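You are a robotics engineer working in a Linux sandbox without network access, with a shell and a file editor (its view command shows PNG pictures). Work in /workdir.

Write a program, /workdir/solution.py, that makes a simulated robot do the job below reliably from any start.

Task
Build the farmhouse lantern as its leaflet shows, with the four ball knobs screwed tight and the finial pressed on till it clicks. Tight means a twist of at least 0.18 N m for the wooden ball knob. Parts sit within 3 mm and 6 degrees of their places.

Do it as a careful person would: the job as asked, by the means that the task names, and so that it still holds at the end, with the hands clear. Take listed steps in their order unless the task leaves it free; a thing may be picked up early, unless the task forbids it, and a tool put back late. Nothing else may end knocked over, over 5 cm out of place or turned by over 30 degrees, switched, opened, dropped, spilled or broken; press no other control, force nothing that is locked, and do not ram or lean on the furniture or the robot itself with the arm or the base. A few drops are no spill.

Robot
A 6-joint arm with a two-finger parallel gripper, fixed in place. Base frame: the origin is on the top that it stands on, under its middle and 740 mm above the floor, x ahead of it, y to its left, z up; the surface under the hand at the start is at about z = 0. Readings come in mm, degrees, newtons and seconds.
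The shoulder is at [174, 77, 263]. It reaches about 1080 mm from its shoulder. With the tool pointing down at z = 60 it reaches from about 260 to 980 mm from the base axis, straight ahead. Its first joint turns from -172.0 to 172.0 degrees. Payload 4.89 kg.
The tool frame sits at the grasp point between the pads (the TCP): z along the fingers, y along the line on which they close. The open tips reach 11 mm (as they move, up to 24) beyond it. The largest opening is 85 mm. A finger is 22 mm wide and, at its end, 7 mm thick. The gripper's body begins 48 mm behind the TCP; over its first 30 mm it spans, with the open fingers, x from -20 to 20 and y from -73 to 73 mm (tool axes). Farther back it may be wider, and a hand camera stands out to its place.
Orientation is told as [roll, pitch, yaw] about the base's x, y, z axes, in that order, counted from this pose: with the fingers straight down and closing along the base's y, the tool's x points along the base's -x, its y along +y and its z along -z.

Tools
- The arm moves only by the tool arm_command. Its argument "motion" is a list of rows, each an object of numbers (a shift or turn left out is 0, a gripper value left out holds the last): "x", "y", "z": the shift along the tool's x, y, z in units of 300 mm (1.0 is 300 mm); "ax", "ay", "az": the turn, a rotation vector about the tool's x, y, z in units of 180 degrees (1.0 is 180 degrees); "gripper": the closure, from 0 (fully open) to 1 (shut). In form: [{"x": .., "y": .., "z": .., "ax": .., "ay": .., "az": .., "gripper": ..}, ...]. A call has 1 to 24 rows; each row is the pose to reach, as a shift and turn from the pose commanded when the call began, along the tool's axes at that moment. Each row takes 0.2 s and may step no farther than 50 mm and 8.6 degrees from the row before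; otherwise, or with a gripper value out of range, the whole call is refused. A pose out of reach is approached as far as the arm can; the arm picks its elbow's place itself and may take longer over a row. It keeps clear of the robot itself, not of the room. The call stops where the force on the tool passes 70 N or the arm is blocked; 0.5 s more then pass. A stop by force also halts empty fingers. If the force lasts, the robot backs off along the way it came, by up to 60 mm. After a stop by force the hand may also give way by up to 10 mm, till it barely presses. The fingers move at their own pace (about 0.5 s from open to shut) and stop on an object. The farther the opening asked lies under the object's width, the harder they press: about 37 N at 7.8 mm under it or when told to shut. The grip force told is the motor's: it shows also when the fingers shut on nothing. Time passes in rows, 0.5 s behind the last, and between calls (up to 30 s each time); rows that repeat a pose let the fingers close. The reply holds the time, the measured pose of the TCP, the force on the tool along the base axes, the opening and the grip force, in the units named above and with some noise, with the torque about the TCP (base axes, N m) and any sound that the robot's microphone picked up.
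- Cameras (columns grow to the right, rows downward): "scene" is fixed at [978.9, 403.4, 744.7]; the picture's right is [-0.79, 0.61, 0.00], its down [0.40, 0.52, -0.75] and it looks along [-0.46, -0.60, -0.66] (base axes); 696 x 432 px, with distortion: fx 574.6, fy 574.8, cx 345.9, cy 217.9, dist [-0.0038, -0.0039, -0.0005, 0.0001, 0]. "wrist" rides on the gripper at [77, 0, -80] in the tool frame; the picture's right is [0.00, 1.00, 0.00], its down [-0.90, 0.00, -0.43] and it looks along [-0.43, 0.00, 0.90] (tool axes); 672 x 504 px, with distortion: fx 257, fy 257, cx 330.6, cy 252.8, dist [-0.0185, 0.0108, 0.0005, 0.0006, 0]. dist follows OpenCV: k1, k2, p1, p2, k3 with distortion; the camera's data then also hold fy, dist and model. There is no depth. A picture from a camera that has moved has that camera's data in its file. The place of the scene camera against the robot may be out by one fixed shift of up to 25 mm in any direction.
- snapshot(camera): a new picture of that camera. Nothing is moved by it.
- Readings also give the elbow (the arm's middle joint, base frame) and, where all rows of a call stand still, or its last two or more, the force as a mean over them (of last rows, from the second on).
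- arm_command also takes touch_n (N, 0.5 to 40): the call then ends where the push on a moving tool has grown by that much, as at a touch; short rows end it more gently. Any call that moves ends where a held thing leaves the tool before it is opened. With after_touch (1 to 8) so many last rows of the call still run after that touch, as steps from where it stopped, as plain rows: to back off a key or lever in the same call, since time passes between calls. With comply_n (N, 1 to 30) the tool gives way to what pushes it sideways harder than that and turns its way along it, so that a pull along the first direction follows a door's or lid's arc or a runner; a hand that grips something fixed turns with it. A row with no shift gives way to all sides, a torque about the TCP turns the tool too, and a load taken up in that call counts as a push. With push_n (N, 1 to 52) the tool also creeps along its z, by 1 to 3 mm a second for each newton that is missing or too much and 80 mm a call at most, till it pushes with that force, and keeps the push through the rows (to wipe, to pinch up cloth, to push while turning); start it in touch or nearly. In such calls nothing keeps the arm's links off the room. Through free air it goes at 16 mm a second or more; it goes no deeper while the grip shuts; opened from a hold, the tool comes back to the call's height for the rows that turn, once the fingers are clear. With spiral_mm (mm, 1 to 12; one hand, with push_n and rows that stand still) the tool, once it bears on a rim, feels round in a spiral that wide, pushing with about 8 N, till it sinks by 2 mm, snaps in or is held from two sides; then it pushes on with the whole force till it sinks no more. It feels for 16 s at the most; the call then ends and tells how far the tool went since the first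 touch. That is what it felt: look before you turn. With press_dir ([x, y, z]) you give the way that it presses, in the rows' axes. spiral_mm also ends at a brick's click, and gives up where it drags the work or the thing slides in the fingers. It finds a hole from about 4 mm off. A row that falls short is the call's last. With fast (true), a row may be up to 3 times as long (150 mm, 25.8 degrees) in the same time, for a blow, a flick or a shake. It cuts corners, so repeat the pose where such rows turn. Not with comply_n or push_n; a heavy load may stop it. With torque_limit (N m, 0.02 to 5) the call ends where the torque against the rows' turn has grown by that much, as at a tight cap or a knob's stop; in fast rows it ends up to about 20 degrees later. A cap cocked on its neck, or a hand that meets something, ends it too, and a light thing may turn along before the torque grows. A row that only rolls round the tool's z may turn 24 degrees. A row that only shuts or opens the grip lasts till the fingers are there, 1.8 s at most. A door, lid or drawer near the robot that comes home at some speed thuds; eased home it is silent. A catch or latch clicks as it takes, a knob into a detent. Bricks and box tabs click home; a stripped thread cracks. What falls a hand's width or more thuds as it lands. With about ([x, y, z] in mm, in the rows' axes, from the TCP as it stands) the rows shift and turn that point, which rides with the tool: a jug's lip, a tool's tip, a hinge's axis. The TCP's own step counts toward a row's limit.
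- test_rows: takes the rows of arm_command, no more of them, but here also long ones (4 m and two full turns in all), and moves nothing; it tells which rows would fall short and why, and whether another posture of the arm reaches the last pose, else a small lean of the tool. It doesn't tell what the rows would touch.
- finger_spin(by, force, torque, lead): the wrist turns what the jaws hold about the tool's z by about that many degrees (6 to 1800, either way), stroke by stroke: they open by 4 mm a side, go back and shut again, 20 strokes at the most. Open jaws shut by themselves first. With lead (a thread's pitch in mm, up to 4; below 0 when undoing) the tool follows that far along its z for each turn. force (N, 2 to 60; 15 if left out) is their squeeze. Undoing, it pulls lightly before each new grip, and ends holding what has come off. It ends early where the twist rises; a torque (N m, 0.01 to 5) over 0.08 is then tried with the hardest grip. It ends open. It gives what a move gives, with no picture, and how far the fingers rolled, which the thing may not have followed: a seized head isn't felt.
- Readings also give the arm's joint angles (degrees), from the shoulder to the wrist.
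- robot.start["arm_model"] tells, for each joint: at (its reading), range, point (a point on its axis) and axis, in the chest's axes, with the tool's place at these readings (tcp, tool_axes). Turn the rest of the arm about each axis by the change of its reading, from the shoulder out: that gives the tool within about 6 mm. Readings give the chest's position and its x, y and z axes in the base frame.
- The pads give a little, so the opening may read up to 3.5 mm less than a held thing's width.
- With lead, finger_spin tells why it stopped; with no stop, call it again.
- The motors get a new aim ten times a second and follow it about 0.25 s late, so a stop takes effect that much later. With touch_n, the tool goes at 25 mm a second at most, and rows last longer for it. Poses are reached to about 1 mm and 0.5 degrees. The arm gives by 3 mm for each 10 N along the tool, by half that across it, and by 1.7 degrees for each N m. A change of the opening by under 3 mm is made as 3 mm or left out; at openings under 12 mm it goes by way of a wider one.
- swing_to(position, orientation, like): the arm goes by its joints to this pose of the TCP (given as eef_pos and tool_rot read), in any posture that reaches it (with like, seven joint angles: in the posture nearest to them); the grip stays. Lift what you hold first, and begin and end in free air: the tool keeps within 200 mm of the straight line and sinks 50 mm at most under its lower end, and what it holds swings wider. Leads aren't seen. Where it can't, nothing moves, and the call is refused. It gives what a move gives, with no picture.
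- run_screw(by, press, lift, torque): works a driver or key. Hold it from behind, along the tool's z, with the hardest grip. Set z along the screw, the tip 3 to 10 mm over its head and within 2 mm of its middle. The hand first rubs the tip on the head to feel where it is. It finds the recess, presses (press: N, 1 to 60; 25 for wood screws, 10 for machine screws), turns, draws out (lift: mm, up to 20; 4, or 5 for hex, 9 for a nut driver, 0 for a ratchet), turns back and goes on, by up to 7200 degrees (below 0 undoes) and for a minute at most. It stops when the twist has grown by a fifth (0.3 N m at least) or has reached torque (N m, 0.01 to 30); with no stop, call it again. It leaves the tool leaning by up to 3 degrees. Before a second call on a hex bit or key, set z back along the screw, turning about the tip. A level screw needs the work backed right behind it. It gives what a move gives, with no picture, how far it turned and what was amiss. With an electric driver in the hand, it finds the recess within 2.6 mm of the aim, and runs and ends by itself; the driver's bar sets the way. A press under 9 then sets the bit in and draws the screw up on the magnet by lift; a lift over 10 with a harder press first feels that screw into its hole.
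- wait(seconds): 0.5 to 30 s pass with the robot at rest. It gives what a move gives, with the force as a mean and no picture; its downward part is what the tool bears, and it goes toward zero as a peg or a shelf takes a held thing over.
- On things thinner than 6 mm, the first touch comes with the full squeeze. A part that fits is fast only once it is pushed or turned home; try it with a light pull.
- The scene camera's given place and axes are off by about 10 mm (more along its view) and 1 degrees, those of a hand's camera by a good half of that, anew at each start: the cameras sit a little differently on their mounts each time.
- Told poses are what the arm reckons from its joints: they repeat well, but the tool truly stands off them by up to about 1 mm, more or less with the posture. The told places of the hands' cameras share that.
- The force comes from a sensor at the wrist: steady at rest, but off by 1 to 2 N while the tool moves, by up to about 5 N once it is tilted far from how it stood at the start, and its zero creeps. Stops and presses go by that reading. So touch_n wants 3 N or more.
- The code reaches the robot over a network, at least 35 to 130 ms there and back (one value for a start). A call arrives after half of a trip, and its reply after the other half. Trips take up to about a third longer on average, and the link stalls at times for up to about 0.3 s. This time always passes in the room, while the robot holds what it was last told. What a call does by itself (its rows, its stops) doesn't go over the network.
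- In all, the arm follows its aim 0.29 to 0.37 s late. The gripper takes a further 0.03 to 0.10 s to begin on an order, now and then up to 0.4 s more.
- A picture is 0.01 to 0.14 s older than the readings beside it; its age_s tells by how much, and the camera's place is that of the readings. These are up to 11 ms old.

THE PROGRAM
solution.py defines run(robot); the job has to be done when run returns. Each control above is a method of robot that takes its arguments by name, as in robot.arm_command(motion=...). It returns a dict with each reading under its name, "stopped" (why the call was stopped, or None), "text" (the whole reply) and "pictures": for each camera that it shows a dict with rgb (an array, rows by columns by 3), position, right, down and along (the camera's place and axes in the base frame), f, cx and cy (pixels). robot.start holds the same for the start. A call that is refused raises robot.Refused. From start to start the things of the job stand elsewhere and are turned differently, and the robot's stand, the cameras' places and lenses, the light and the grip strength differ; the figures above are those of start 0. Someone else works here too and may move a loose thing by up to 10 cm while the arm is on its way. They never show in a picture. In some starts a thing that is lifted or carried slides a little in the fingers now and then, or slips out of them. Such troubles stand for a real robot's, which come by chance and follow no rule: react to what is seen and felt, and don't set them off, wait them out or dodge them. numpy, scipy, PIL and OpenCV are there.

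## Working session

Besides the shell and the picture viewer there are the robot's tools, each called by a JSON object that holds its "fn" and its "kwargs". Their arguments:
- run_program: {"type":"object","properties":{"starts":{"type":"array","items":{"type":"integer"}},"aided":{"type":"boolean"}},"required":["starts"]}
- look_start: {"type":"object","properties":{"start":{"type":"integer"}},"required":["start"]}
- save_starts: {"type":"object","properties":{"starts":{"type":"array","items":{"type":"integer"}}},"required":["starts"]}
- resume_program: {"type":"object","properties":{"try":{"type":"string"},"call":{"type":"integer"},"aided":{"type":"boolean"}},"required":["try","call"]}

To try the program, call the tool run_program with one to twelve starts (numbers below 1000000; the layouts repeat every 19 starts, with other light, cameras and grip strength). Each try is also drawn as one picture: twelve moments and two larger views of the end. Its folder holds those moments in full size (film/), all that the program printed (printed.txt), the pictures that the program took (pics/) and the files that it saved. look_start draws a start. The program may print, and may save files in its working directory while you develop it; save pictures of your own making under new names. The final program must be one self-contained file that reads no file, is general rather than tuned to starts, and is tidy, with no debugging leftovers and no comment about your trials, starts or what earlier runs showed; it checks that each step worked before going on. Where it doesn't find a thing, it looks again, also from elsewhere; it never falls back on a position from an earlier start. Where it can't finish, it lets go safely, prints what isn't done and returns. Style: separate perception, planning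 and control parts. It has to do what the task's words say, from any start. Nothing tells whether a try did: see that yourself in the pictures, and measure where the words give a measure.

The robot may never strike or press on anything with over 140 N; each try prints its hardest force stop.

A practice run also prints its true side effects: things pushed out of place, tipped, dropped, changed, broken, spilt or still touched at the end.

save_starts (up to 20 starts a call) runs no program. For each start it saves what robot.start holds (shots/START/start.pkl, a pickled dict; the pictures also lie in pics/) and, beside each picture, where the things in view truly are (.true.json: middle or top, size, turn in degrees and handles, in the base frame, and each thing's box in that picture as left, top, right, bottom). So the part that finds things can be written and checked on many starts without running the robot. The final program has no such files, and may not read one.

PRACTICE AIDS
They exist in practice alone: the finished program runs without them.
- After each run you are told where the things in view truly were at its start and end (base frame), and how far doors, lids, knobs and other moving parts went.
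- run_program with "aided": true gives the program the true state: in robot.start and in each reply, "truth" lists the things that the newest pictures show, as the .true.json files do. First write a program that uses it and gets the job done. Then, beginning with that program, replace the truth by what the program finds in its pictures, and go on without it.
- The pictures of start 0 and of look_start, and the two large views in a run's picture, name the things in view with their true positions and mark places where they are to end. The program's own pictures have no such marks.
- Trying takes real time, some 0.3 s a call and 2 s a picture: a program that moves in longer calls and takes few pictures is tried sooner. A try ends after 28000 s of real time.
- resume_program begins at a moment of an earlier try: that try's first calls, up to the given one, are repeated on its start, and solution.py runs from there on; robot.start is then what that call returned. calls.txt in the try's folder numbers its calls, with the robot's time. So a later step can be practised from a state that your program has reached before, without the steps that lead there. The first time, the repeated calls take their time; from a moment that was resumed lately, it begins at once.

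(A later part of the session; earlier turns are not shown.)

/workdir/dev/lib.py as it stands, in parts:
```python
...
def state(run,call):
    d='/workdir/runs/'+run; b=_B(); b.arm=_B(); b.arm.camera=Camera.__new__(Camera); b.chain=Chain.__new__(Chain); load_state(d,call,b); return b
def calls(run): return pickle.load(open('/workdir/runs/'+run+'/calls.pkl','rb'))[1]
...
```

View /workdir/runs/024_start60/film.png

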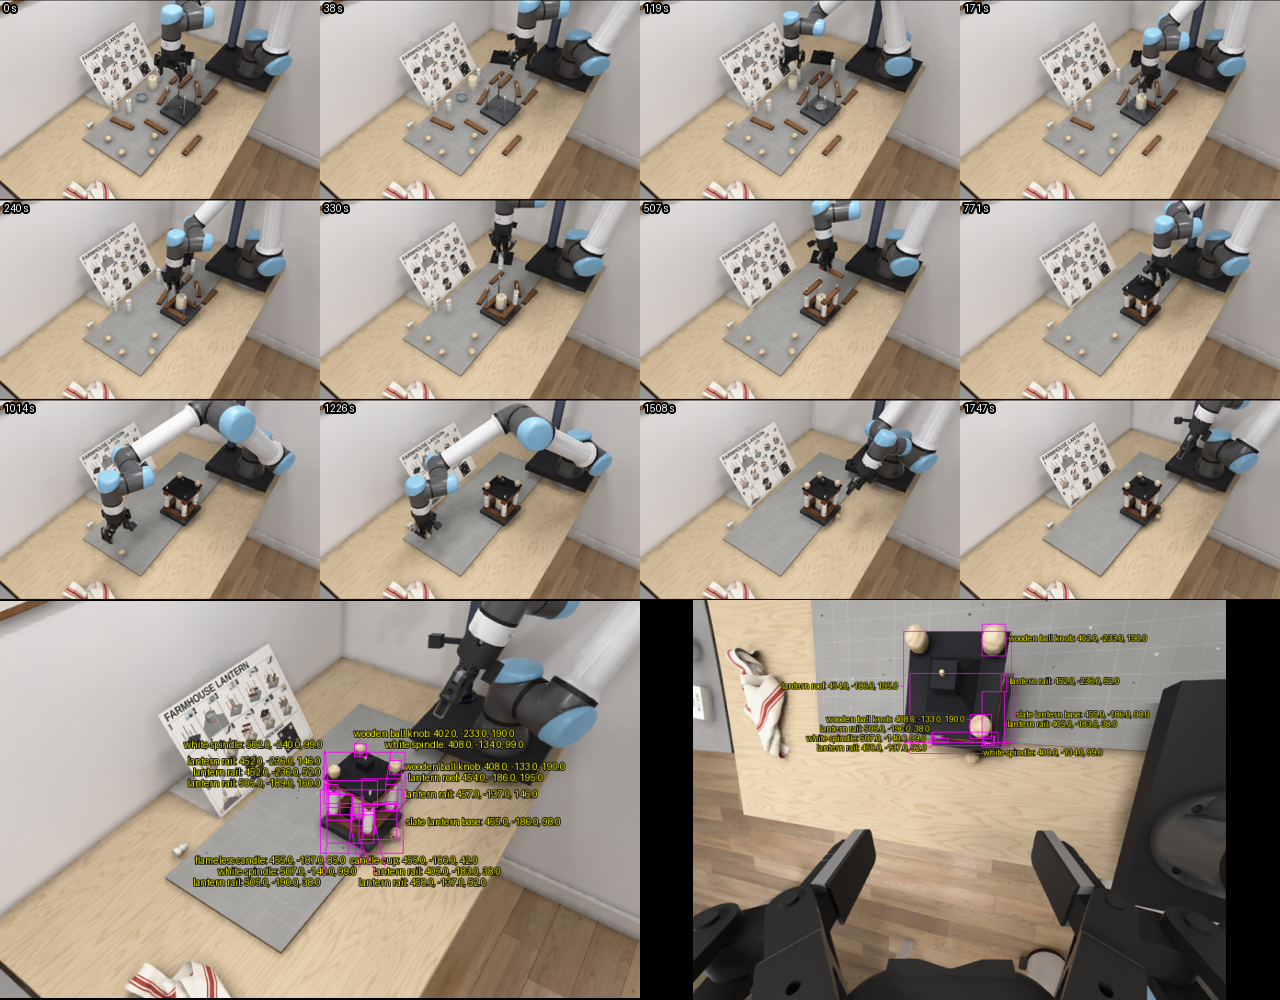

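```bash
cd /workdir; cat dev/pics.py dev/lib.py; cat runs/024_start60/printed.txt | cut -c1-400 | tail; ls runs/024_start60/ | grep -E "sk5[12]|sk66"
```

```text
import sys,cv2,numpy as np,glob
# pics.py cols x0 y0 x1 y1 scale run:call ...
n=int(sys.argv[1]);x0,y0,x1,y1=map(int,sys.argv[2:6]);s=float(sys.argv[6]);ims=[]
for a in sys.argv[7:]:
    r,k=a.split(':');f=glob.glob('/workdir/runs/%s/sk%s.jpg'%(r,k if '_' in k else '%03d'%int(k)))[0];im=cv2.imread(f)
    if im.shape[:2]==(1008,1344): im=im[y0:y1,x0:x1]
    im=cv2.resize(im,None,fx=s,fy=s,interpolation=cv2.INTER_AREA if s<1 else cv2.INTER_CUBIC);cv2.putText(im,a,(5,18),0,.6,(0,0,255),2);ims.append(im)
h=max(i.shape[0] for i in ims);w=max(i.shape[1] for i in ims)
ims=[np.pad(i,((0,h-i.shape[0]),(0,w-i.shape[1]),(0,0))) for i in ims];ims+=[ims[0]*0]*(-len(ims)%n)
cv2.imwrite('/workdir/v/a.png',np.vstack([np.hstack(ims[k:k+n]) for k in range(0,len(ims),n)]))
import glob,pickle,json,os,sys,time
src=''.join(open(f).read() for f in sorted(glob.glob('/workdir/src/*.py')))
src+=open('/workdir/dev/debug.py').read()
open('/tmp/_all.py','w').write(src)
exec(compile(src,'/tmp/_all.py','exec'))
_D['dir']='/tmp/replay';os.makedirs('/tmp/replay',exist_ok=True)
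np.set_printoptions(precision=2,suppress=True,linewidth=170)
def survey_dir(i): return [d for d in glob.glob(f'/workdir/runs/00[567]_start{i}')][0]
def start_camera(i):
    s=pickle.load(open(f'/workdir/shots/{i%19}/start.pkl','rb'))
    return Camera(s['pictures']['wrist'],pose(s['eef_pos'],Rotation.from_euler('xyz',s['tool_rot'],degrees=True).as_matrix()@FINGERS_DOWN))
def load_old(d,cam):
    V=[]
    for p in pickle.load(open(d+'/log.pkl','rb')):
        if p['cam']!='wrist': continue
        p['rgb']=cv2.imdecode(p['png'],1); v=View(cam,p,p['eef'],p['opening']); v.tag=p['tag']; V.append(v)
    return V
def survey(i):
    cam=start_camera(i); V=load_old(survey_dir(i),cam); f=f'/workdir/dev/cal{i}.pkl'
    if os.path.exists(f): cam.mount,sp=pickle.load(open(f,'rb'))
    else:
        sp=calibrate(cam,V); pickle.dump((cam.mount,sp),open(f,'wb'))
    return cam,V,sp
def truth(i):
    return json.load(open(f'/workdir/shots/{i%19}/pics/000_scene.true.json'))['things']
def save(name,rgb): cv2.imwrite(f'/workdir/v/{name}.png',np.ascontiguousarray(np.clip(rgb,0,255).astype(np.uint8)[...,::-1]))
def tile(ims,n):
    h=max(i.shape[0] for i in ims);w=max(i.shape[1] for i in ims)
    ims=[np.pad(i,((0,h-i.shape[0]),(0,w-i.shape[1]),(0,0))) for i in ims]
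    ims+= [np.zeros_like(ims[0])]*(-len(ims)%n)
    return np.vstack([np.hstack(ims[k:k+n]) for k in range(0,len(ims),n)])
def crop(v,c,r,n=330,parts=(),others=(),gamma=1,col=(0,255,0)):
    c=np.array(c,float);d=unit(c-v.eye);a=np.cross(d,EZ) if abs(d[2])<.995 else EX;a=unit(a);b=np.cross(d,a)
    u,w=np.meshgrid(np.linspace(-r,r,n),np.linspace(-r,r,n))
    o=cv2.remap(v.rgb,v.project(c+u[...,None]*a+w[...,None]*b).astype('f4'),None,cv2.INTER_CUBIC)
    o=(255*(o/255.)**gamma).astype(np.uint8)
    for p in parts:
        P=visible_outline(p,v,others)[0]-v.eye;P=P*((c-v.eye)@d/(P@d))[:,None]+v.eye-c
        for x,y in zip(P@a,P@b): cv2.circle(o,(int(((x+r)/2/r*(n-1))*8),int(((y+r)/2/r*(n-1))*8)),7,col,-1,shift=3)
    return o
def lying(shape,c,h,mid=None):
    R=align(EZ,level(h));return Part(shape,pose(np.array(c)-R[:,2]*(mid or shape.height/2),R))

byname={s.name:s for s in KIT}
def found(i,V):
    f=f'/workdir/dev/found{i}.pkl'
    if os.path.exists(f): return [Part(byname[n],p,s) for n,p,s in pickle.load(open(f,'rb'))]
    F=find_parts(V,(-150,-600),(1050,110),KIT); pickle.dump([(p.shape.name,p.pose,p.score) for p in F],open(f,'wb')); return F
class _B: pass
def state(run,call):
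    d='/workdir/runs/'+run; b=_B(); b.arm=_B(); b.arm.camera=Camera.__new__(Camera); b.chain=Chain.__new__(Chain); load_state(d,call,b); return b
def calls(run): return pickle.load(open('/workdir/runs/'+run+'/calls.pkl','rb'))[1]
def view_at(b,C,k):
    """view of the snapshot that is call number k (1-based)"""
    p=dict(C[k-1][2]['pictures']['wrist']); p['rgb']=cv2.imdecode(p['rgb'],1)
    r=next(c[2] for c in C[k-1::-1] if c and 'eef_pos' in c[2]); return View(b.arm.camera,p,r['eef_pos'],r['opening'])
def make_room(i):
    f=f'/workdir/dev/room{i}.pkl'
    st=pickle.load(open(f'/workdir/shots/{i}/start.pkl','rb'))
    if not os.path.exists(f):
        lo,hi=TABLE_LOW,TABLE_HIGH
        cam,V,sp=survey(i); balance_colours(cam,V,lo,hi); F=found(i,V)
        room=Room(Chain(st),Fixtures(Chart(V,lo,hi),sp,[p for p in F if p.shape in (BASE,ROOF)]),F)
        room.base=examine(room.base,best_views(room.base,V),[])
        room.loose=[examine(p,best_views(p,V),[]) if abs(room.fixtures.inside_mat(p.middle))<p.shape.radius and p.shape is not KNOB else p for p in room.loose]
        pickle.dump(({**room.fixtures.__dict__,'chart':None},[_flat(p) for p in room.parts]),open(f,'wb'))
    d,P=pickle.load(open(f,'rb')); fx=Fixtures.__new__(Fixtures); fx.__dict__.update(d)
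    return Room(Chain(st),fx,[_part(*p) for p in P])
def topmap(room,s=1,x0=-200,y0=100,w=1300,h=800):
    fx=room.fixtures; im=np.zeros((int(h*s),int(w*s),3),np.uint8)
    for P,c in ((fx.points,(90,90,90)),(fx.points[fx.points[:,2]>9],(255,0,0)),(room.STAND,(0,0,255)),*[(p.surface,(0,255,0)) for p in room.parts]):
        for x,y,z in P[::2]: cv2.circle(im,(int((x-x0)*s),int((y0-y)*s)),1,c)
    return im
Stopped because the hand can't get at the knob. Not done: knob, finial.
sk516.jpg
sk519.jpg
sk528.jpg
sk669.jpg
```

```bash
cd /workdir; python dev/pics.py 2 0 0 1344 1008 0.5 024_start60:528 024_start60:669 024_start60:497 024_start60:519; grep -E "sight held" runs/024_start60/log.txt | tail -5 | cut -c1-200;  grep -E "left|spin" runs/024_start60/log.txt | tail -12 | cut -c1-200
```

```text
[409] sight held 0.72 [-8.4   0.58 54.12] [-0.26  0.58  0.06] [-0.37  0.08 -0.08] base 0.70 [0.49 0.42 0.05] [-0.01  0.02  0.12]
[435] sight held 0.74 [ 0.94  0.34 33.81] [ 0.43  0.34 -0.64] [0.03 0.02 0.  ] base 0.73 [-0.49  0.35 -0.1 ] [0.04 0.07 0.03]
[466] sight held 0.73 [ 0.51  0.27 33.97] [ 0.07  0.27 -0.6 ] [0.03 0.02 0.  ] base 0.68 [-0.76  0.32  0.06] [ 0.1   0.05 -0.14]
[497] sight held 0.70 [ 0.1   0.32 34.02] [ 0.02  0.32 -0.27] [0.02 0.02 0.  ] base 0.67 [-0.64 -0.98 -0.31] [-0.03 -0.    0.46]
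[528] sight held 0.54 [-3.6   0.12 39.95] [-2.81  0.12  5.78] [0.03 0.01 0.  ] base 0.57 [ 0.71 -0.37  0.18] [ 0.1  -0.07 -0.34]
[440] spin 1440 0.26 [ 407.8 -131.7  207.8] -194.41 F [1.1, -0.5, -0.6] M [0.05, 0.17, 0.0] op 41.5 None ['fingers rolled: 900.0', 'strokes: 6']
[442] spin 1440 0.26 [ 408.6 -132.3  207.7] -61.7 F [0.5, -0.7, -1.0] M [0.06, 0.09, 0.02] op 41.5 the twist at the wrist rose to the torque asked for ['fingers rolled: 202.0', 'strokes: 4']
[468] left 6.24 rise 12.0 short 0 [0.16 0.27 6.24]
[469] spin 1440 0.26 [ 401.5 -231.3  212.1] -209.2 F [0.2, -0.3, -0.4] M [0.02, 0.04, -0.01] op 41.5 None ['fingers rolled: 1000.0', 'strokes: 7']
[471] spin 1440 0.26 [ 401.  -231.5  209.9] -209.61 F [0.1, -0.2, 0.1] M [0.01, 0.03, 0.0] op 41.5 None ['fingers rolled: 900.0', 'strokes: 6']
[473] spin 1440 0.26 [ 401.6 -232.5  209.2] -88.9 F [0.3, 0.3, 0.0] M [-0.06, 0.05, 0.0] op 41.5 the twist at the wrist rose to the torque asked for ['fingers rolled: 295.0', 'strokes: 5']
[499] left 6.38 rise 12.0 short 0 [0.09 0.1  6.38]
[500] spin 1440 0.26 [ 501.1 -238.   211.3] -193.59 F [0.3, -0.3, 0.1] M [0.01, 0.08, -0.01] op 41.5 None ['fingers rolled: 1030.0', 'strokes: 7']
[502] spin 1440 0.26 [ 501.1 -238.1  208.4] -194.2 F [0.6, 0.0, 0.0] M [-0.02, 0.08, 0.0] op 41.5 None ['fingers rolled: 900.0', 'strokes: 6']
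[504] spin 1440 0.26 [ 502.1 -239.1  207.5] -46.7 F [0.0, -0.4, 0.2] M [0.03, 0.01, 0.0] op 41.5 the twist at the wrist rose to the torque asked for ['fingers rolled: 259.0', 'strokes: 4']
[530] left 5.77 rise 12.0 short 0 [-0.49 -0.45  5.76]
[531] spin 1440 0.26 [ 509.9 -137.4  217.2] 11.5 F [0.5, 0.6, -0.1] M [-0.11, 0.08, 0.0] op 0.0 the grip shut on nothing ['heard: thud', 'fingers rolled: 60.0', 'strokes: 1']
```

View /workdir/v/a.png

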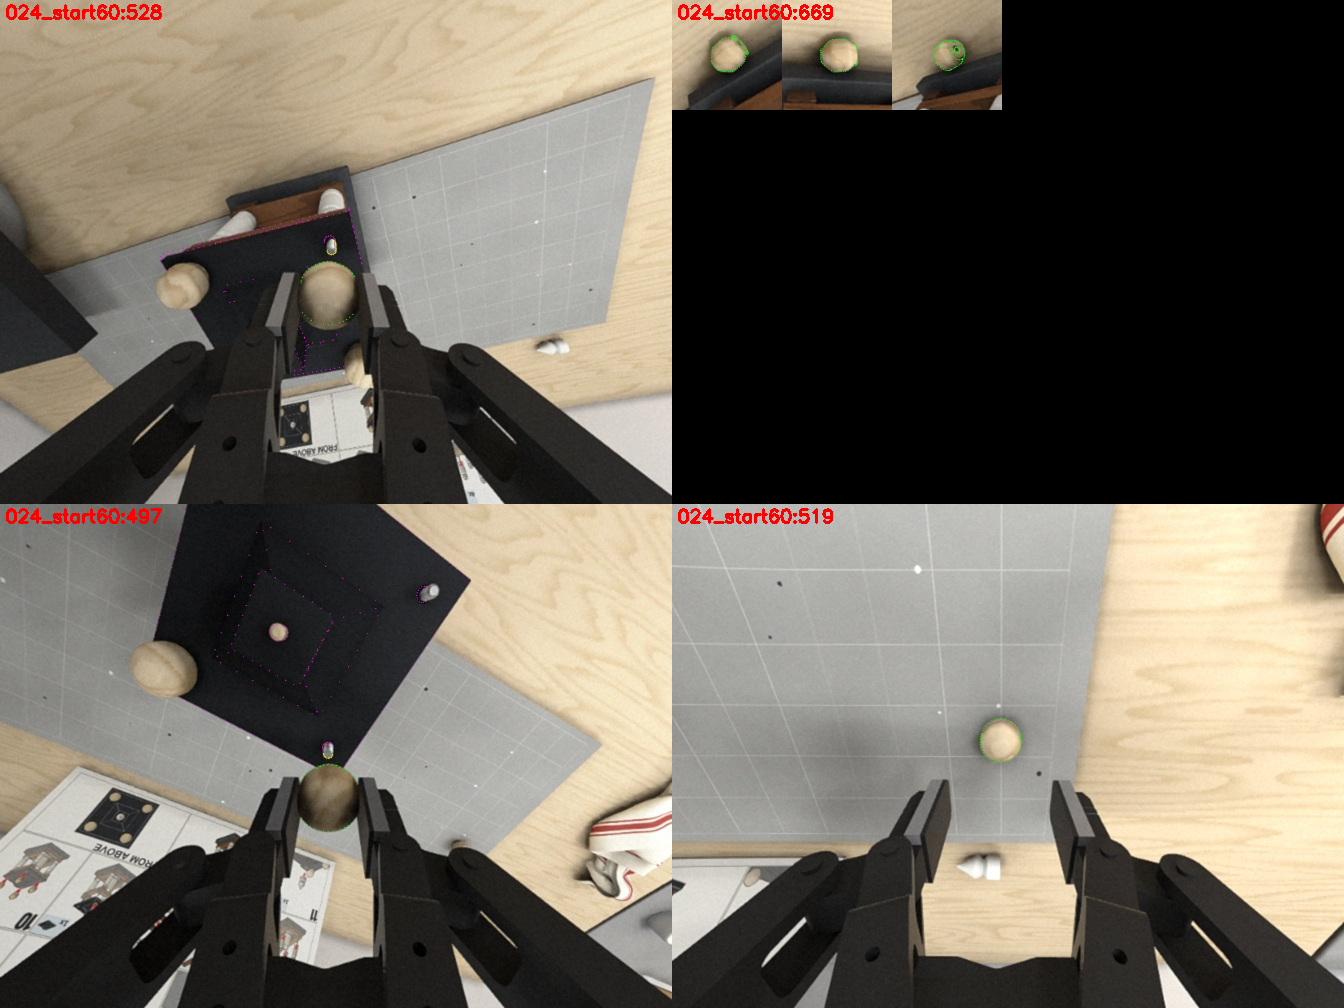

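```bash
cd /workdir; python dev/pics.py 2 540 440 780 720 2.6 024_start60:528 024_start60:497; cat src/21_fit.py; grep -n "def fit_held" -A22 src/*.py
```

```text
SIGHT_STEPS = np.r_[2.0, 4, 7, 11, np.arange(16, 200, 7)]


@dataclass
class Evidence:
    """The edges that pictures show next to a part's outline."""
    offsets: np.ndarray       # pixels from the outline, three candidates for each point
    strengths: np.ndarray
    by_part: np.ndarray       # how the outline's points move in the picture when the part is nudged
    by_mount: np.ndarray      # the same for the camera's mount
    source: np.ndarray        # which view each point is from

    def weigh(self, moved, blur):
        """For each point: how well an edge supports it, and where that edge is."""
        likely = self.strengths * np.exp(-0.5 * ((self.offsets - moved[:, None]) / blur) ** 2)
        total = likely.sum(1)
        return total / (total + 0.15), (likely * self.offsets).sum(1) / (total + 1e-9)

    def score(self, moved):
        """The share of the outline that lies on edges, averaged with that share for its worst level direction."""
        support = (self.strengths * np.exp(-0.5 * ((self.offsets - moved[:, None]) / 0.8) ** 2)).max(1)
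        shifts = self.by_part[:, :2]
        shares = np.linalg.eigvals(np.linalg.solve(shifts.T @ shifts + 1e-6 * np.eye(2), shifts.T * support @ shifts))
        return float((support.mean() + shares.real.min()) / 2 * len(support) / (len(support) + 5))


def visible_outline(part, view, others=()):
    eye = view.eye
    points, tangents = part.edges(eye)
    if len(points):
        keep = view.sees(view.project(points))
        points, tangents = points[keep], tangents[keep]
    if len(points):
        towards = unit(eye - points)
        sight = points[:, None] + towards[:, None] * SIGHT_STEPS[:, None]
        keep = abs((towards * tangents).sum(1)) < 0.97
        keep &= part.distance(sight[:, SIGHT_STEPS < part.shape.height + part.shape.radius], 1).min(1) > -0.35
        for other in others:
            if other is not part:
                keep &= other.distance(sight, 1).min(1) > 0.5
        points, tangents = points[keep], tangents[keep]
    return points, tangents


def gather(part, views, span, others=()):
    """Looks for edges within span pixels of the part's outline."""
    steps = np.arange(-span - 1, span + 1.01, 0.5)
    rows = []
    for index, view in enumerate(views):
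        points, tangents = visible_outline(part, view, others)
        if len(points) < 6:
            continue
        pixels = view.project(points)
        slopes = (view.project(points[:, None] + 0.1 * np.eye(3)) - pixels[:, None]) / 0.1
        along = unit(np.einsum("nk,nkj->nj", tangents, slopes))
        across = along[:, ::-1] * (1, -1)
        line = pixels[:, None] + across[:, None] * steps[:, None]
        colour = np.mean([view.sample(line + side * along[:, None], view.smooth) for side in (-1, 0, 1)], axis=0)
        change = (colour[:, 2:] - colour[:, :-2]) / (colour.mean((1, 2), keepdims=True) + 25)
        grey = change.mean(2)
        edge = np.sqrt(grey ** 2 + 1.5 * ((change - grey[..., None]) ** 2).sum(2)) * view.sees(line[:, 1:-1])
        before, here, after = edge[:, :-2], edge[:, 1:-1], edge[:, 2:]
        peaks = np.where((here > before) & (here >= after) & (before * after > 0), here, 0)
        offsets = steps[2:-2] + 0.25 * (before - after) / np.minimum(before - 2 * here + after, -1e-6)
        best = np.argsort(-peaks, axis=1)[:, :3]
        peaks = np.take_along_axis(peaks, best, 1) ** 2
        shift = np.einsum("nkj,nj->nk", slopes, across)
        turning = np.radians(1.0)
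        rows.append((np.clip(np.take_along_axis(offsets, best, 1), -99, 99), peaks / (peaks + part.shape.contrast ** 2),
                     np.c_[shift, np.cross(points - part.pose[:3, 3], shift) * turning],
                     -np.c_[shift @ view.tool[:3, :3], np.cross(points - view.eye, shift) @ view.tool[:3, :3] * turning],
                     np.full(len(points), index)))
    return Evidence(*(np.concatenate(column) for column in zip(*rows))) if rows else None


def stiffness(shift, turn, frame=None):
    """How firmly a fit is held to its first guess, given the guess's doubts along and about the frame's axes."""
    axes = np.kron(np.eye(2), np.eye(3) if frame is None else frame[:3, :3])
    return axes @ np.diag(1 / np.r_[np.broadcast_to(shift, 3), np.broadcast_to(turn, 3)] ** 2) @ axes.T


def fit(part, views, held_by, spans=(5, 3, 2), others=()):
    """The part, moved till its outline lies on the edges in the views; its score tells how well (0 to 1)."""
    guess, part = part.pose, Part(part.shape, part.pose)
    for span in spans:
        evidence = gather(part, views, span, others)
        if evidence is None:
            return Part(part.shape, guess)
        astray = np.r_[part.pose[:3, 3] - guess[:3, 3], turn_of(part.pose @ inv(guess))]
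        step = np.zeros(6)
        for blur in np.geomspace(span / 2, max(span / 6, 0.5), 7):
            weight, offset = evidence.weigh(evidence.by_part @ step, blur)
            weighted = evidence.by_part.T * weight * 0.5
            step = np.linalg.solve(weighted @ evidence.by_part + held_by, weighted @ offset - held_by @ astray)
        part = Part(part.shape, nudged(part.pose, step), evidence.score(evidence.by_part @ step))
    return part


def refine_mount(camera, sightings, others):
    """Improves the camera's calibration from parts that were each fitted in several views: (part, views) pairs."""
    normal, pull = stiffness(1.5, 0.2), np.zeros(6)
    for part, views in sightings:
        evidence = gather(part, views, 2, others)
        if evidence is not None:
            weight, offset = evidence.weigh(np.zeros(len(evidence.offsets)), 0.6)
            slopes = np.c_[evidence.by_mount, evidence.by_part]
            both, right = slopes.T * weight @ slopes, slopes.T * weight @ offset
            share = both[:6, 6:] @ inv(both[6:, 6:] + stiffness(5.0, 2.0))
            normal += both[:6, :6] - share @ both[6:, :6]
            pull += right[:6] - share @ right[6:]
    camera.mount = nudged(camera.mount, np.linalg.solve(normal, pull))
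src/22_search.py:226:def fit_held(part, view):
src/22_search.py-227-    """A part in the hand (given in the tool's frame) as a view shows it; it may have slid or swung between the pads."""
src/22_search.py-228-    swings = (0,) if part.shape is KNOB else (0, -9, 9, -18, 18)      # a ball's outline does not show how it has swung
src/22_search.py-229-    doubts = stiffness((3, 1, 1.5), (0.7, 0.3 if part.shape is KNOB else 3, 0.7), view.tool)
src/22_search.py-230-    best = fit(part.moved(view.tool), [view], doubts, (14, 7, 4, 2, 2))
src/22_search.py-231-    if best.score < 0.6:
src/22_search.py-232-        pads = (0, 0, tip_reach(view.opening) - 8)
src/22_search.py-233-        for swing, sink in itertools.product(swings, (0, 6)):
src/22_search.py-234-            other = fit(part.turned(spin(EY, swing), pads).moved(view.tool @ pose(sink * EZ)), [view], doubts, (14, 7, 4, 2, 2))
src/22_search.py-235-            best = other if other.score > best.score + 0.05 else best
src/22_search.py-236-    return best
src/22_search.py-237-
src/22_search.py-238-
src/22_search.py-239-def find_pin(pin, view, others):
src/22_search.py-240-    """A pin on the roof, as a view shows it within a few mm of its place."""
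src/22_search.py-241-    guesses = (pin.moved(pose((x, y, 0))) for x in (0, -2.5, 2.5) for y in (0, -2.5, 2.5))
src/22_search.py-242-    return max((fit(guess, [view], stiffness((1.5, 1.5, 0.05), 0.05), (4, 2, 2), others) for guess in guesses),
src/22_search.py-243-               key=lambda option: option.score)
src/22_search.py-244-
src/22_search.py-245-
src/22_search.py-246-def find_threaded(seat, rises, views, others):
src/22_search.py-247-    """A part that is on its rods or its pin, at about one of these heights over its seat; None if it is not seen."""
src/22_search.py-248-    best = max((fit(seat.moved(pose(rise * seat.axis)), views, stiffness((1, 1, 4), 2, seat.pose), (8, 4, 2, 2), others)
```

View /workdir/v/a.png

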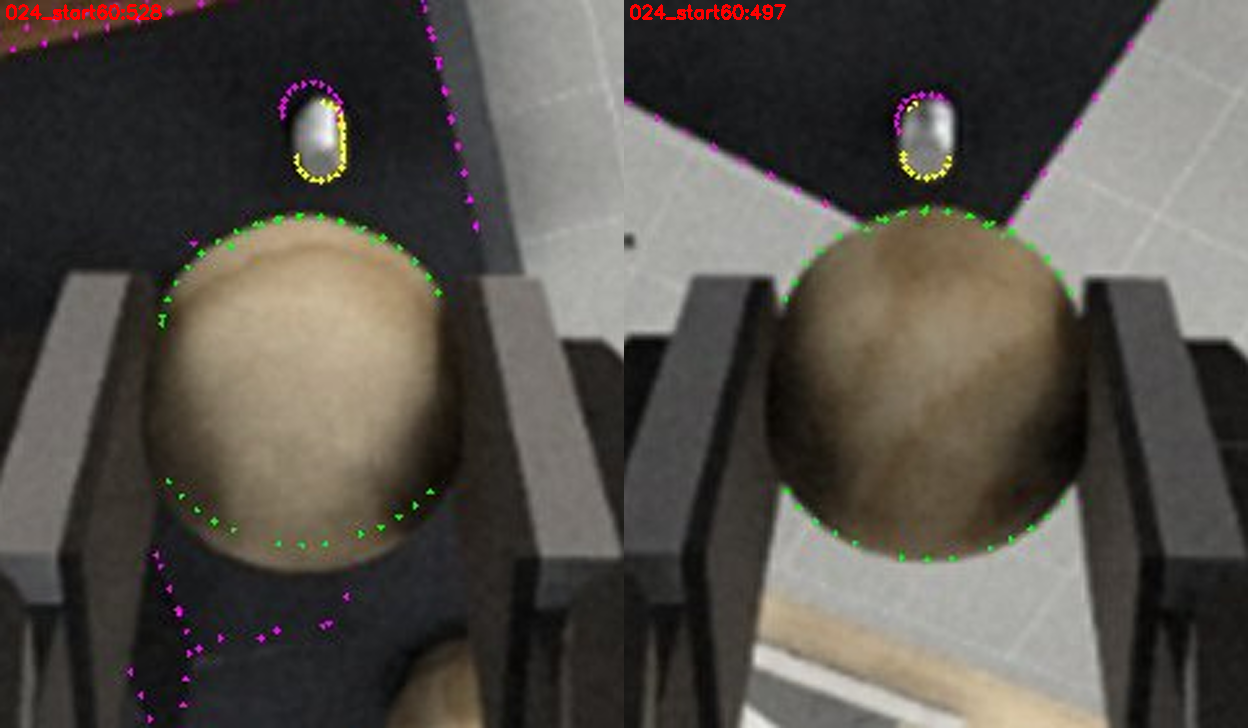

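```bash
cd /workdir; cat dev/debug.py | head -90; sed -n 150,252p src/22_search.py
```

```text
# ---- development only ----
import pickle, time, traceback
np.set_printoptions(precision=2, suppress=True, linewidth=220)
_D = dict(log=None, calls=[], sk=[], t0=time.time())
def trace(*a, **k):
    if _D['log'] is None: _D['log'] = open(_D.get('dir', '.') + '/log.txt', 'w')
    print('[%d]' % len(_D['calls']), *[round(x, 2) if isinstance(x, float) else x for x in a], **k, file=_D['log']); _D['log'].flush()
def extras(r):
    return [x for x in r['text'].split('\n') if x.split(':')[0] not in ('clock', 'eef_pos', 'tool_rot', 'force', 'moment', 'opening', 'finger_force', 'joint angles', 'elbow', 'chest position', 'chest axes', "joints allow a turn about the tool's z of", 'mean force') and not x.startswith(('hardest', 'stops so far', 'stopped'))] or ''
def show(p):
    return '%s %s tilt %.1f hd %.1f sc %.2f' % (p.shape.name, p.middle.round(1), angle_between(p.axis, EZ), heading(p.axis) if p.axis[2] < .8 else heading(p.pose[:, 0]), p.score)
def sketch(view, parts, others=(), more=()):
    ims = []
    for v in [*more, view]:
        im = cv2.resize(v.rgb, None, fx=2, fy=2, interpolation=cv2.INTER_CUBIC)
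        for p, c in zip(parts, [(0, 255, 0), (255, 0, 255), (255, 255, 0)] * 9):
            P = visible_outline(p, v, [o for o in others if o is not p])[0]
            for x, y in (v.project(P) if len(P) else ()): cv2.circle(im, (int((2 * x + .5) * 8), int((2 * y + .5) * 8)), 6, c, -1, shift=3)
        if len(more):
            h = int(np.clip(parts[0].shape.radius * 3.5, 110, 240)); c = np.clip(2 * v.project(parts[0].middle), h, (1344 - h, 1008 - h)).astype(int)
            im = im[c[1] - h:c[1] + h, c[0] - h:c[0] + h]
        ims.append(im)
    _D['k'] = _D.get('k', 0) + 1 if _D.get('last') == len(_D['calls']) else 0; _D['last'] = len(_D['calls'])
    cv2.imwrite(_D.get('dir', '.') + '/sk%03d%s.jpg' % (len(_D['calls']), '_%d' % _D['k'] if _D['k'] else ''), np.hstack(ims)[..., ::-1], [1, 85])
RESUME = None
def _flat(p): return (p.shape.name, p.pose, p.score)
def _part(n, p, s): return Part(next(x for x in KIT if x.name == n), p, s)
def checkpoint(b, step):
    trace('=====', len(b.room.built), step.shape.name, step.seat[:3, 3], 'clock', b.arm.reply['clock'])
    f = dict(b.room.fixtures.__dict__); f['chart'] = None
    if not _D.get('fx'): pickle.dump((f, b.arm.camera.__dict__, b.chain.__dict__), open(_D.get('dir', '.') + '/ck.pkl', 'wb')); _D['fx'] = 1
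    pickle.dump((len(b.room.built), _flat(b.room.base), [_flat(p) for p in b.room.loose], b.arm.aim, b.last_place, b.arm.camera.mount, b.room.shunned), open(_D.get('dir', '.') + '/ck%03d.pkl' % len(_D['calls']), 'wb'))
def load_state(d, call, b):
    f, cam, ch = pickle.load(open(d + '/ck.pkl', 'rb'))
    n, base, loose, aim, last, mount, shunned = pickle.load(open(d + '/ck%03d.pkl' % call, 'rb'))
    fx = Fixtures.__new__(Fixtures); fx.__dict__.update(f); b.arm.camera.__dict__.update(cam); b.chain.__dict__.update(ch); b.arm.camera.mount = mount
    b.room = Room(b.chain, fx, [_part(*p) for p in [base] + loose]); b.room.built = leaflet_steps()[:n]; b.arm.aim, b.last_place, b.room.shunned = aim, last, shunned
def resume(b):
    if RESUME: load_state(*RESUME, b); _D['calls'] += [None] * RESUME[1]
class _Rec:
    def __init__(s, robot): s.robot, s.start, s.Refused = robot, robot.start, robot.Refused
    def __getattr__(s, name):
        def call(**k):
            r = getattr(s.robot, name)(**k); c = dict(r)
            c['pictures'] = {n: {**p, 'rgb': cv2.imencode('.png', p['rgb'])[1]} for n, p in r.get('pictures', {}).items()}
            _D['calls'].append((name, k, c)); return r
        return call
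_run = run
def run(robot):
    if RESUME: robot.start = {**pickle.load(open('/workdir/shots/0/start.pkl', 'rb')), **{k: v for k, v in robot.start.items() if k != 'pictures'}}
    try: _run(_Rec(robot))
    except Exception: trace(traceback.format_exc()); print(traceback.format_exc()[-600:])
    trace('END real', time.time() - _D['t0'], 'cpu', time.process_time())
    if 'dir' not in _D: pickle.dump((robot.start, _D['calls']), open('calls.pkl', 'wb'))
    """Ways in which a roughly fitted part may truly lie, flat or rocked by the mat's edge."""
    along = level(heading(part.pose[:3, 0] if abs(part.pose[2, 0]) < 0.7 else part.axis))
    rocks = [spin(np.cross(EZ, way), side * np.degrees(9 / np.ptp(part.surface @ way)))
             for way in (along, np.cross(EZ, along)) for side in (-1, 1)]
    pivot = np.array([*part.middle[:2], 15.0])
    return [part.turned(rock, pivot).moved(pose(lift * EZ)) for rock in [np.eye(3)] + rocks for lift in (0, -4, 4)]


def knob_fits(knob, views, others):
    """Fits of a knob on each facet on which it can rest, on the table and on the mat."""
    for floor in FLOORS:
        rough = fit(resting(KNOB, np.eye(3), (*knob.middle[:2], floor)), views, stiffness((4, 4, 0.3), 2), (12, 6, 3), others)
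        for roll in (0, 90, 132, 180):
            for yaw in range(0, 360, 30 if roll % 180 else 360):
                guess = resting(KNOB, spin(EZ, yaw) @ spin(EY, roll), (*rough.middle[:2], floor))
                yield fit(guess, views, stiffness((3, 3, 0.4), (1.5, 1.5, 8)), (6, 3, 2), others)


def is_grounded(part):
    return FLOORS[0] - 4 < part.surface[:, 2].min() < FLOORS[1] + (7 if part.shape is BASE else 3)


def examine(part, views, others):
    """The best fit of a part near its last known pose, in views from several sides."""
    if part.shape is KNOB:
        fits = knob_fits(part, views, others)
    else:
        rough = fit(part, views, stiffness(4, 2), (10, 5, 3), others)
        fits = (fit(guess, views, stiffness(4, 5), (6, 3, 2), others) for guess in rocked(rough))
    best = max(fits, key=lambda option: option.score * (1 if is_grounded(option) else 0.7))
    best.score *= likelihood(best, views, others)
    return tidied(best)


def credible(part):
    """Whether the part's fit is good enough to believe in it; a bare wooden knob is faint on a wooden table."""
    return part.score > (0.33 if part.shape is KNOB else 0.45)


def find_parts(views, low, high, wanted, known=()):
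    """Searches a region for so many parts of each wanted shape, apart from the known ones."""
    chart, candidates = Chart(views, low, high), []
    for rest in RESTS:
        for guess in chart.matches(rest, wanted[rest.shape] + 3) if wanted.get(rest.shape) else ():
            if not any(overlaps(guess, other) for other in known):
                near = best_views(guess, views)
                part = fit(guess, near, stiffness(5.0, (5.0, 5.0, 8.0)), (6, 4, 2, 2), known)
                part.score *= likelihood(part, near, known)
                candidates.append(part)
    found = []
    for part in sorted(candidates, key=lambda candidate: -candidate.score):
        if (part.score > 0.3 and sum(other.shape is part.shape for other in found) < wanted[part.shape]
                and not any(overlaps(part, other) for other in found)):
            found.append(part)
    return [tidied(part) for part in found]


def find_base(base, steps, views, others):
    """The base with these steps built on it, as the views show it; it may have rocked or have been moved."""
    lantern = Assembly([Part(BASE, np.eye(4))] + [Part(step.shape, step.seat) for step in steps])

    def fitted(frame):
        rocks = [np.zeros(3)] + [3 * level(way) for way in range(0, 360, 90)]
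        return max((fit(Part(lantern, frame).turned(spin(rock), frame[:3, 3]), views, stiffness(5, 4), (12, 7, 4, 2, 2), others)
                    for rock in rocks), key=lambda option: option.score)

    best = fitted(base.pose)
    if best.score < 0.45:
        rim = max([SLAB_TOP] + [step.seat[2, 3] + ROOF_PLATE for step in steps if step.shape is ROOF])
        chart = Chart(views, base.middle[:2] - 240, base.middle[:2] + 240)
        for match in chart.matches(Rest(lantern, 0, lantern.height / 2, rim, 20, range(0, 90, 3)), 3):
            turn = 90 * round((heading(base.pose[:3, 0]) - heading(match.pose[:3, 0])) / 90)
            best = max(best, fitted(match.pose @ pose(rot=spin(EZ, turn))), key=lambda option: option.score)
    return Part(BASE, best.pose, best.score)


def fit_held(part, view):
    """A part in the hand (given in the tool's frame) as a view shows it; it may have slid or swung between the pads."""
    swings = (0,) if part.shape is KNOB else (0, -9, 9, -18, 18)      # a ball's outline does not show how it has swung
    doubts = stiffness((3, 1, 1.5), (0.7, 0.3 if part.shape is KNOB else 3, 0.7), view.tool)
    best = fit(part.moved(view.tool), [view], doubts, (14, 7, 4, 2, 2))
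    if best.score < 0.6:
        pads = (0, 0, tip_reach(view.opening) - 8)
        for swing, sink in itertools.product(swings, (0, 6)):
            other = fit(part.turned(spin(EY, swing), pads).moved(view.tool @ pose(sink * EZ)), [view], doubts, (14, 7, 4, 2, 2))
            best = other if other.score > best.score + 0.05 else best
    return best


def find_pin(pin, view, others):
    """A pin on the roof, as a view shows it within a few mm of its place."""
    guesses = (pin.moved(pose((x, y, 0))) for x in (0, -2.5, 2.5) for y in (0, -2.5, 2.5))
    return max((fit(guess, [view], stiffness((1.5, 1.5, 0.05), 0.05), (4, 2, 2), others) for guess in guesses),
               key=lambda option: option.score)


def find_threaded(seat, rises, views, others):
    """A part that is on its rods or its pin, at about one of these heights over its seat; None if it is not seen."""
    best = max((fit(seat.moved(pose(rise * seat.axis)), views, stiffness((1, 1, 4), 2, seat.pose), (8, 4, 2, 2), others)
                for rise in rises), key=lambda option: option.score)
    trace("placed %.2f" % best.score, (inv(seat.pose) @ best.pose)[:3, 3], angle_between(best.axis, seat.axis))  #D
    if views: sketch(views[-1], [best], others, views[:-1])  #D
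    return best if best.score > 0.42 and np.linalg.norm(np.cross(best.middle - seat.middle, seat.axis)) < 4 else None
```

```bash
cd /workdir; for d in runs/02[234]_*; do awk -v d=${d:5} '/=====/{s=$4} /sight held/ && s=="knob"{gsub(/[\[\]]/," "); print d, $1, $4, $8, $9, $10}' $d/log.txt; done | awk '{n++; if ($3<0.62 || $4*$4>1.5 || $6*$6>3) print} END{print n}'
```

```text
022_start10 497 0.73 -3.59 0.17 -0.1
022_start34 489 0.63 -2.66 0.48 -1.45
022_start34 496 0.66 1.51 -0.06 -1.43
022_start35 770 0.69 -1.68 0.26 -1.17
022_start9 552 0.63 1.46 0.25 -1.6
023_start39 504 0.60 0.33 0.52 -0.6
023_start41 598 0.60 -1.16 0.18 -2.7
023_start43 588 0.67 0.81 -0.32 7.86
023_start52 511 0.67 0.94 0.22 -1.8
023_start52 577 0.66 4.01 0.35 -1.29
023_start52 608 0.55 1.25 0.4 -4.44
023_start54 538 0.61 4.25 0.18 -0.01
023_start54 614 0.72 1.42 0.24 -2.45
024_start60 528 0.54 -2.81 0.12 5.78
024_start61 511 0.72 0.42 0.45 -1.77
024_start61 542 0.73 1.2 0.5 -2.
024_start61 664 0.75 0.84 0.47 -2.32
024_start71 598 0.65 0.06 0.16 -2.75
024_start75 470 0.66 0.3 0.13 -2.98
024_start75 523 0.70 1. 0.15 -1.88
125
```

```bash
cd /workdir; cat > dev/t40.py <<'E'
exec(open('/workdir/dev/lib.py').read())
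import re
out=[]
for d in sorted(glob.glob('/workdir/runs/02[1234]_*')):
    run=d.split('/')[-1]
    if not os.path.exists(d+'/calls.pkl'): continue
    L=open(d+'/log.txt').read().split('\n'); C=None; s=None
    for i,l in enumerate(L):
        m=re.match(r'\[(\d+)\] ===== (\d+) (\w+)',l)
        if m: s=m[3]; ck=int(m[1])
        if 'gripped' in l: g=int(re.match(r'\[(\d+)',l)[1])
        if 'sight held' in l and s=='knob':
            k=int(re.match(r'\[(\d+)',l)[1]); v=[np.array(x.split(),float) for x in re.findall(r'\[([^\]]*)\]',l)[1:4]]
            if C is None: C=calls(run)
            b=state(run,ck)
            left=[float(x.split()[2]) for x in L[i+1:i+8] if '] left' in x]
            out.append((run,k,v[0]-v[1],v[1],float(l.split()[3]),left,C[k-1][2]['pictures']['wrist'],next(c[2] for c in C[k-1::-1] if c and 'eef_pos' in c[2]),ck,C[g-1][2]['pictures']['wrist'],next(c[2] for c in C[g-1::-1] if c and 'eef_pos' in c[2])))
pickle.dump(out,open('/tmp/knobviews.pkl','wb')); print(len(out))
E
export OMP_NUM_THREADS=1 OPENBLAS_NUM_THREADS=1; time python dev/t40.py; sed -n 1,149p src/20_camera.py | grep -n "class View" -A62
```

```text
192
41:class View:
42-    """One picture of the hand camera, with the pose of the hand that took it."""
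43-
44-    def __init__(self, camera, picture, place, opening):
45-        self.camera = camera
46-        self.rgb = np.ascontiguousarray(picture["rgb"])
47-        self.tool = pose(place, camera.told_axes(picture) @ camera.told_mount[:3, :3].T)
48-        self.opening = opening
49-        self.smooth = cv2.GaussianBlur(self.rgb.astype(np.float32), (0, 0), 0.6)
50-        self._free = self._tones = None
51-
52-    def refresh(self):
53-        self._free = self._tones = None
54-
55-    @property
56-    def frame(self):
57-        return self.tool @ self.camera.mount
58-
59-    @property
60-    def eye(self):
61-        return self.frame[:3, 3]
62-
63-    def project(self, points):
64-        return self.camera.pixels(apply(inv(self.frame), points))
65-
66-    def rays(self, pixels):
67-        return unit(self.camera.rays(pixels) @ self.frame[:3, :3].T)
68-
69-    @property
70-    def tones(self):
71-        """Log brightness, redness and yellowness, freed of the colour cast."""
72-        if self._tones is None:
73-            log = np.log(self.smooth + 12.0) - self.camera.cast
74-            r, g, b = log[..., 0], log[..., 1], log[..., 2]
75-            self._tones = np.dstack([(r + g + b) / 3, r - g, g - b])
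76-        return self._tones
77-
78-    @property
79-    def free(self):
80-        """1 where the picture is not hidden by the hand itself."""
81-        if self._free is None:
82-            mask = np.ones(self.rgb.shape[:2], np.uint8)
83-            for block in finger_blocks(self.opening):
84-                outline = self.camera.pixels(apply(inv(self.camera.mount), block))
85-                cv2.fillConvexPoly(mask, cv2.convexHull(np.round(outline).astype(np.int32)), 0)
86-            mask[[0, -1]] = mask[:, [0, -1]] = 0
87-            self._free = cv2.erode(mask, np.ones((5, 5), np.uint8))
88-        return self._free
89-
90-    def sample(self, pixels, image=None):
91-        pixels = np.asarray(pixels, np.float32)
92-        grid = pixels if pixels.ndim == 3 else pixels[:, None]
93-        out = cv2.remap(self.tones if image is None else image, grid, None, cv2.INTER_LINEAR)
94-        return out if pixels.ndim == 3 else out[:, 0]
95-
96-    def sees(self, pixels):
97-        return self.sample(pixels, self.free) > 0
98-
99-
100-def matched_rays(views):
101-    """Pairs of rays (in the camera's frame) that see the same speck of the room in two views."""
102-    sift = cv2.SIFT_create(1200, contrastThreshold=0.012, enable_precise_upscale=True)
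103-    found = []
real	0m3.888s
user	0m1.208s
sys	0m2.071s
```

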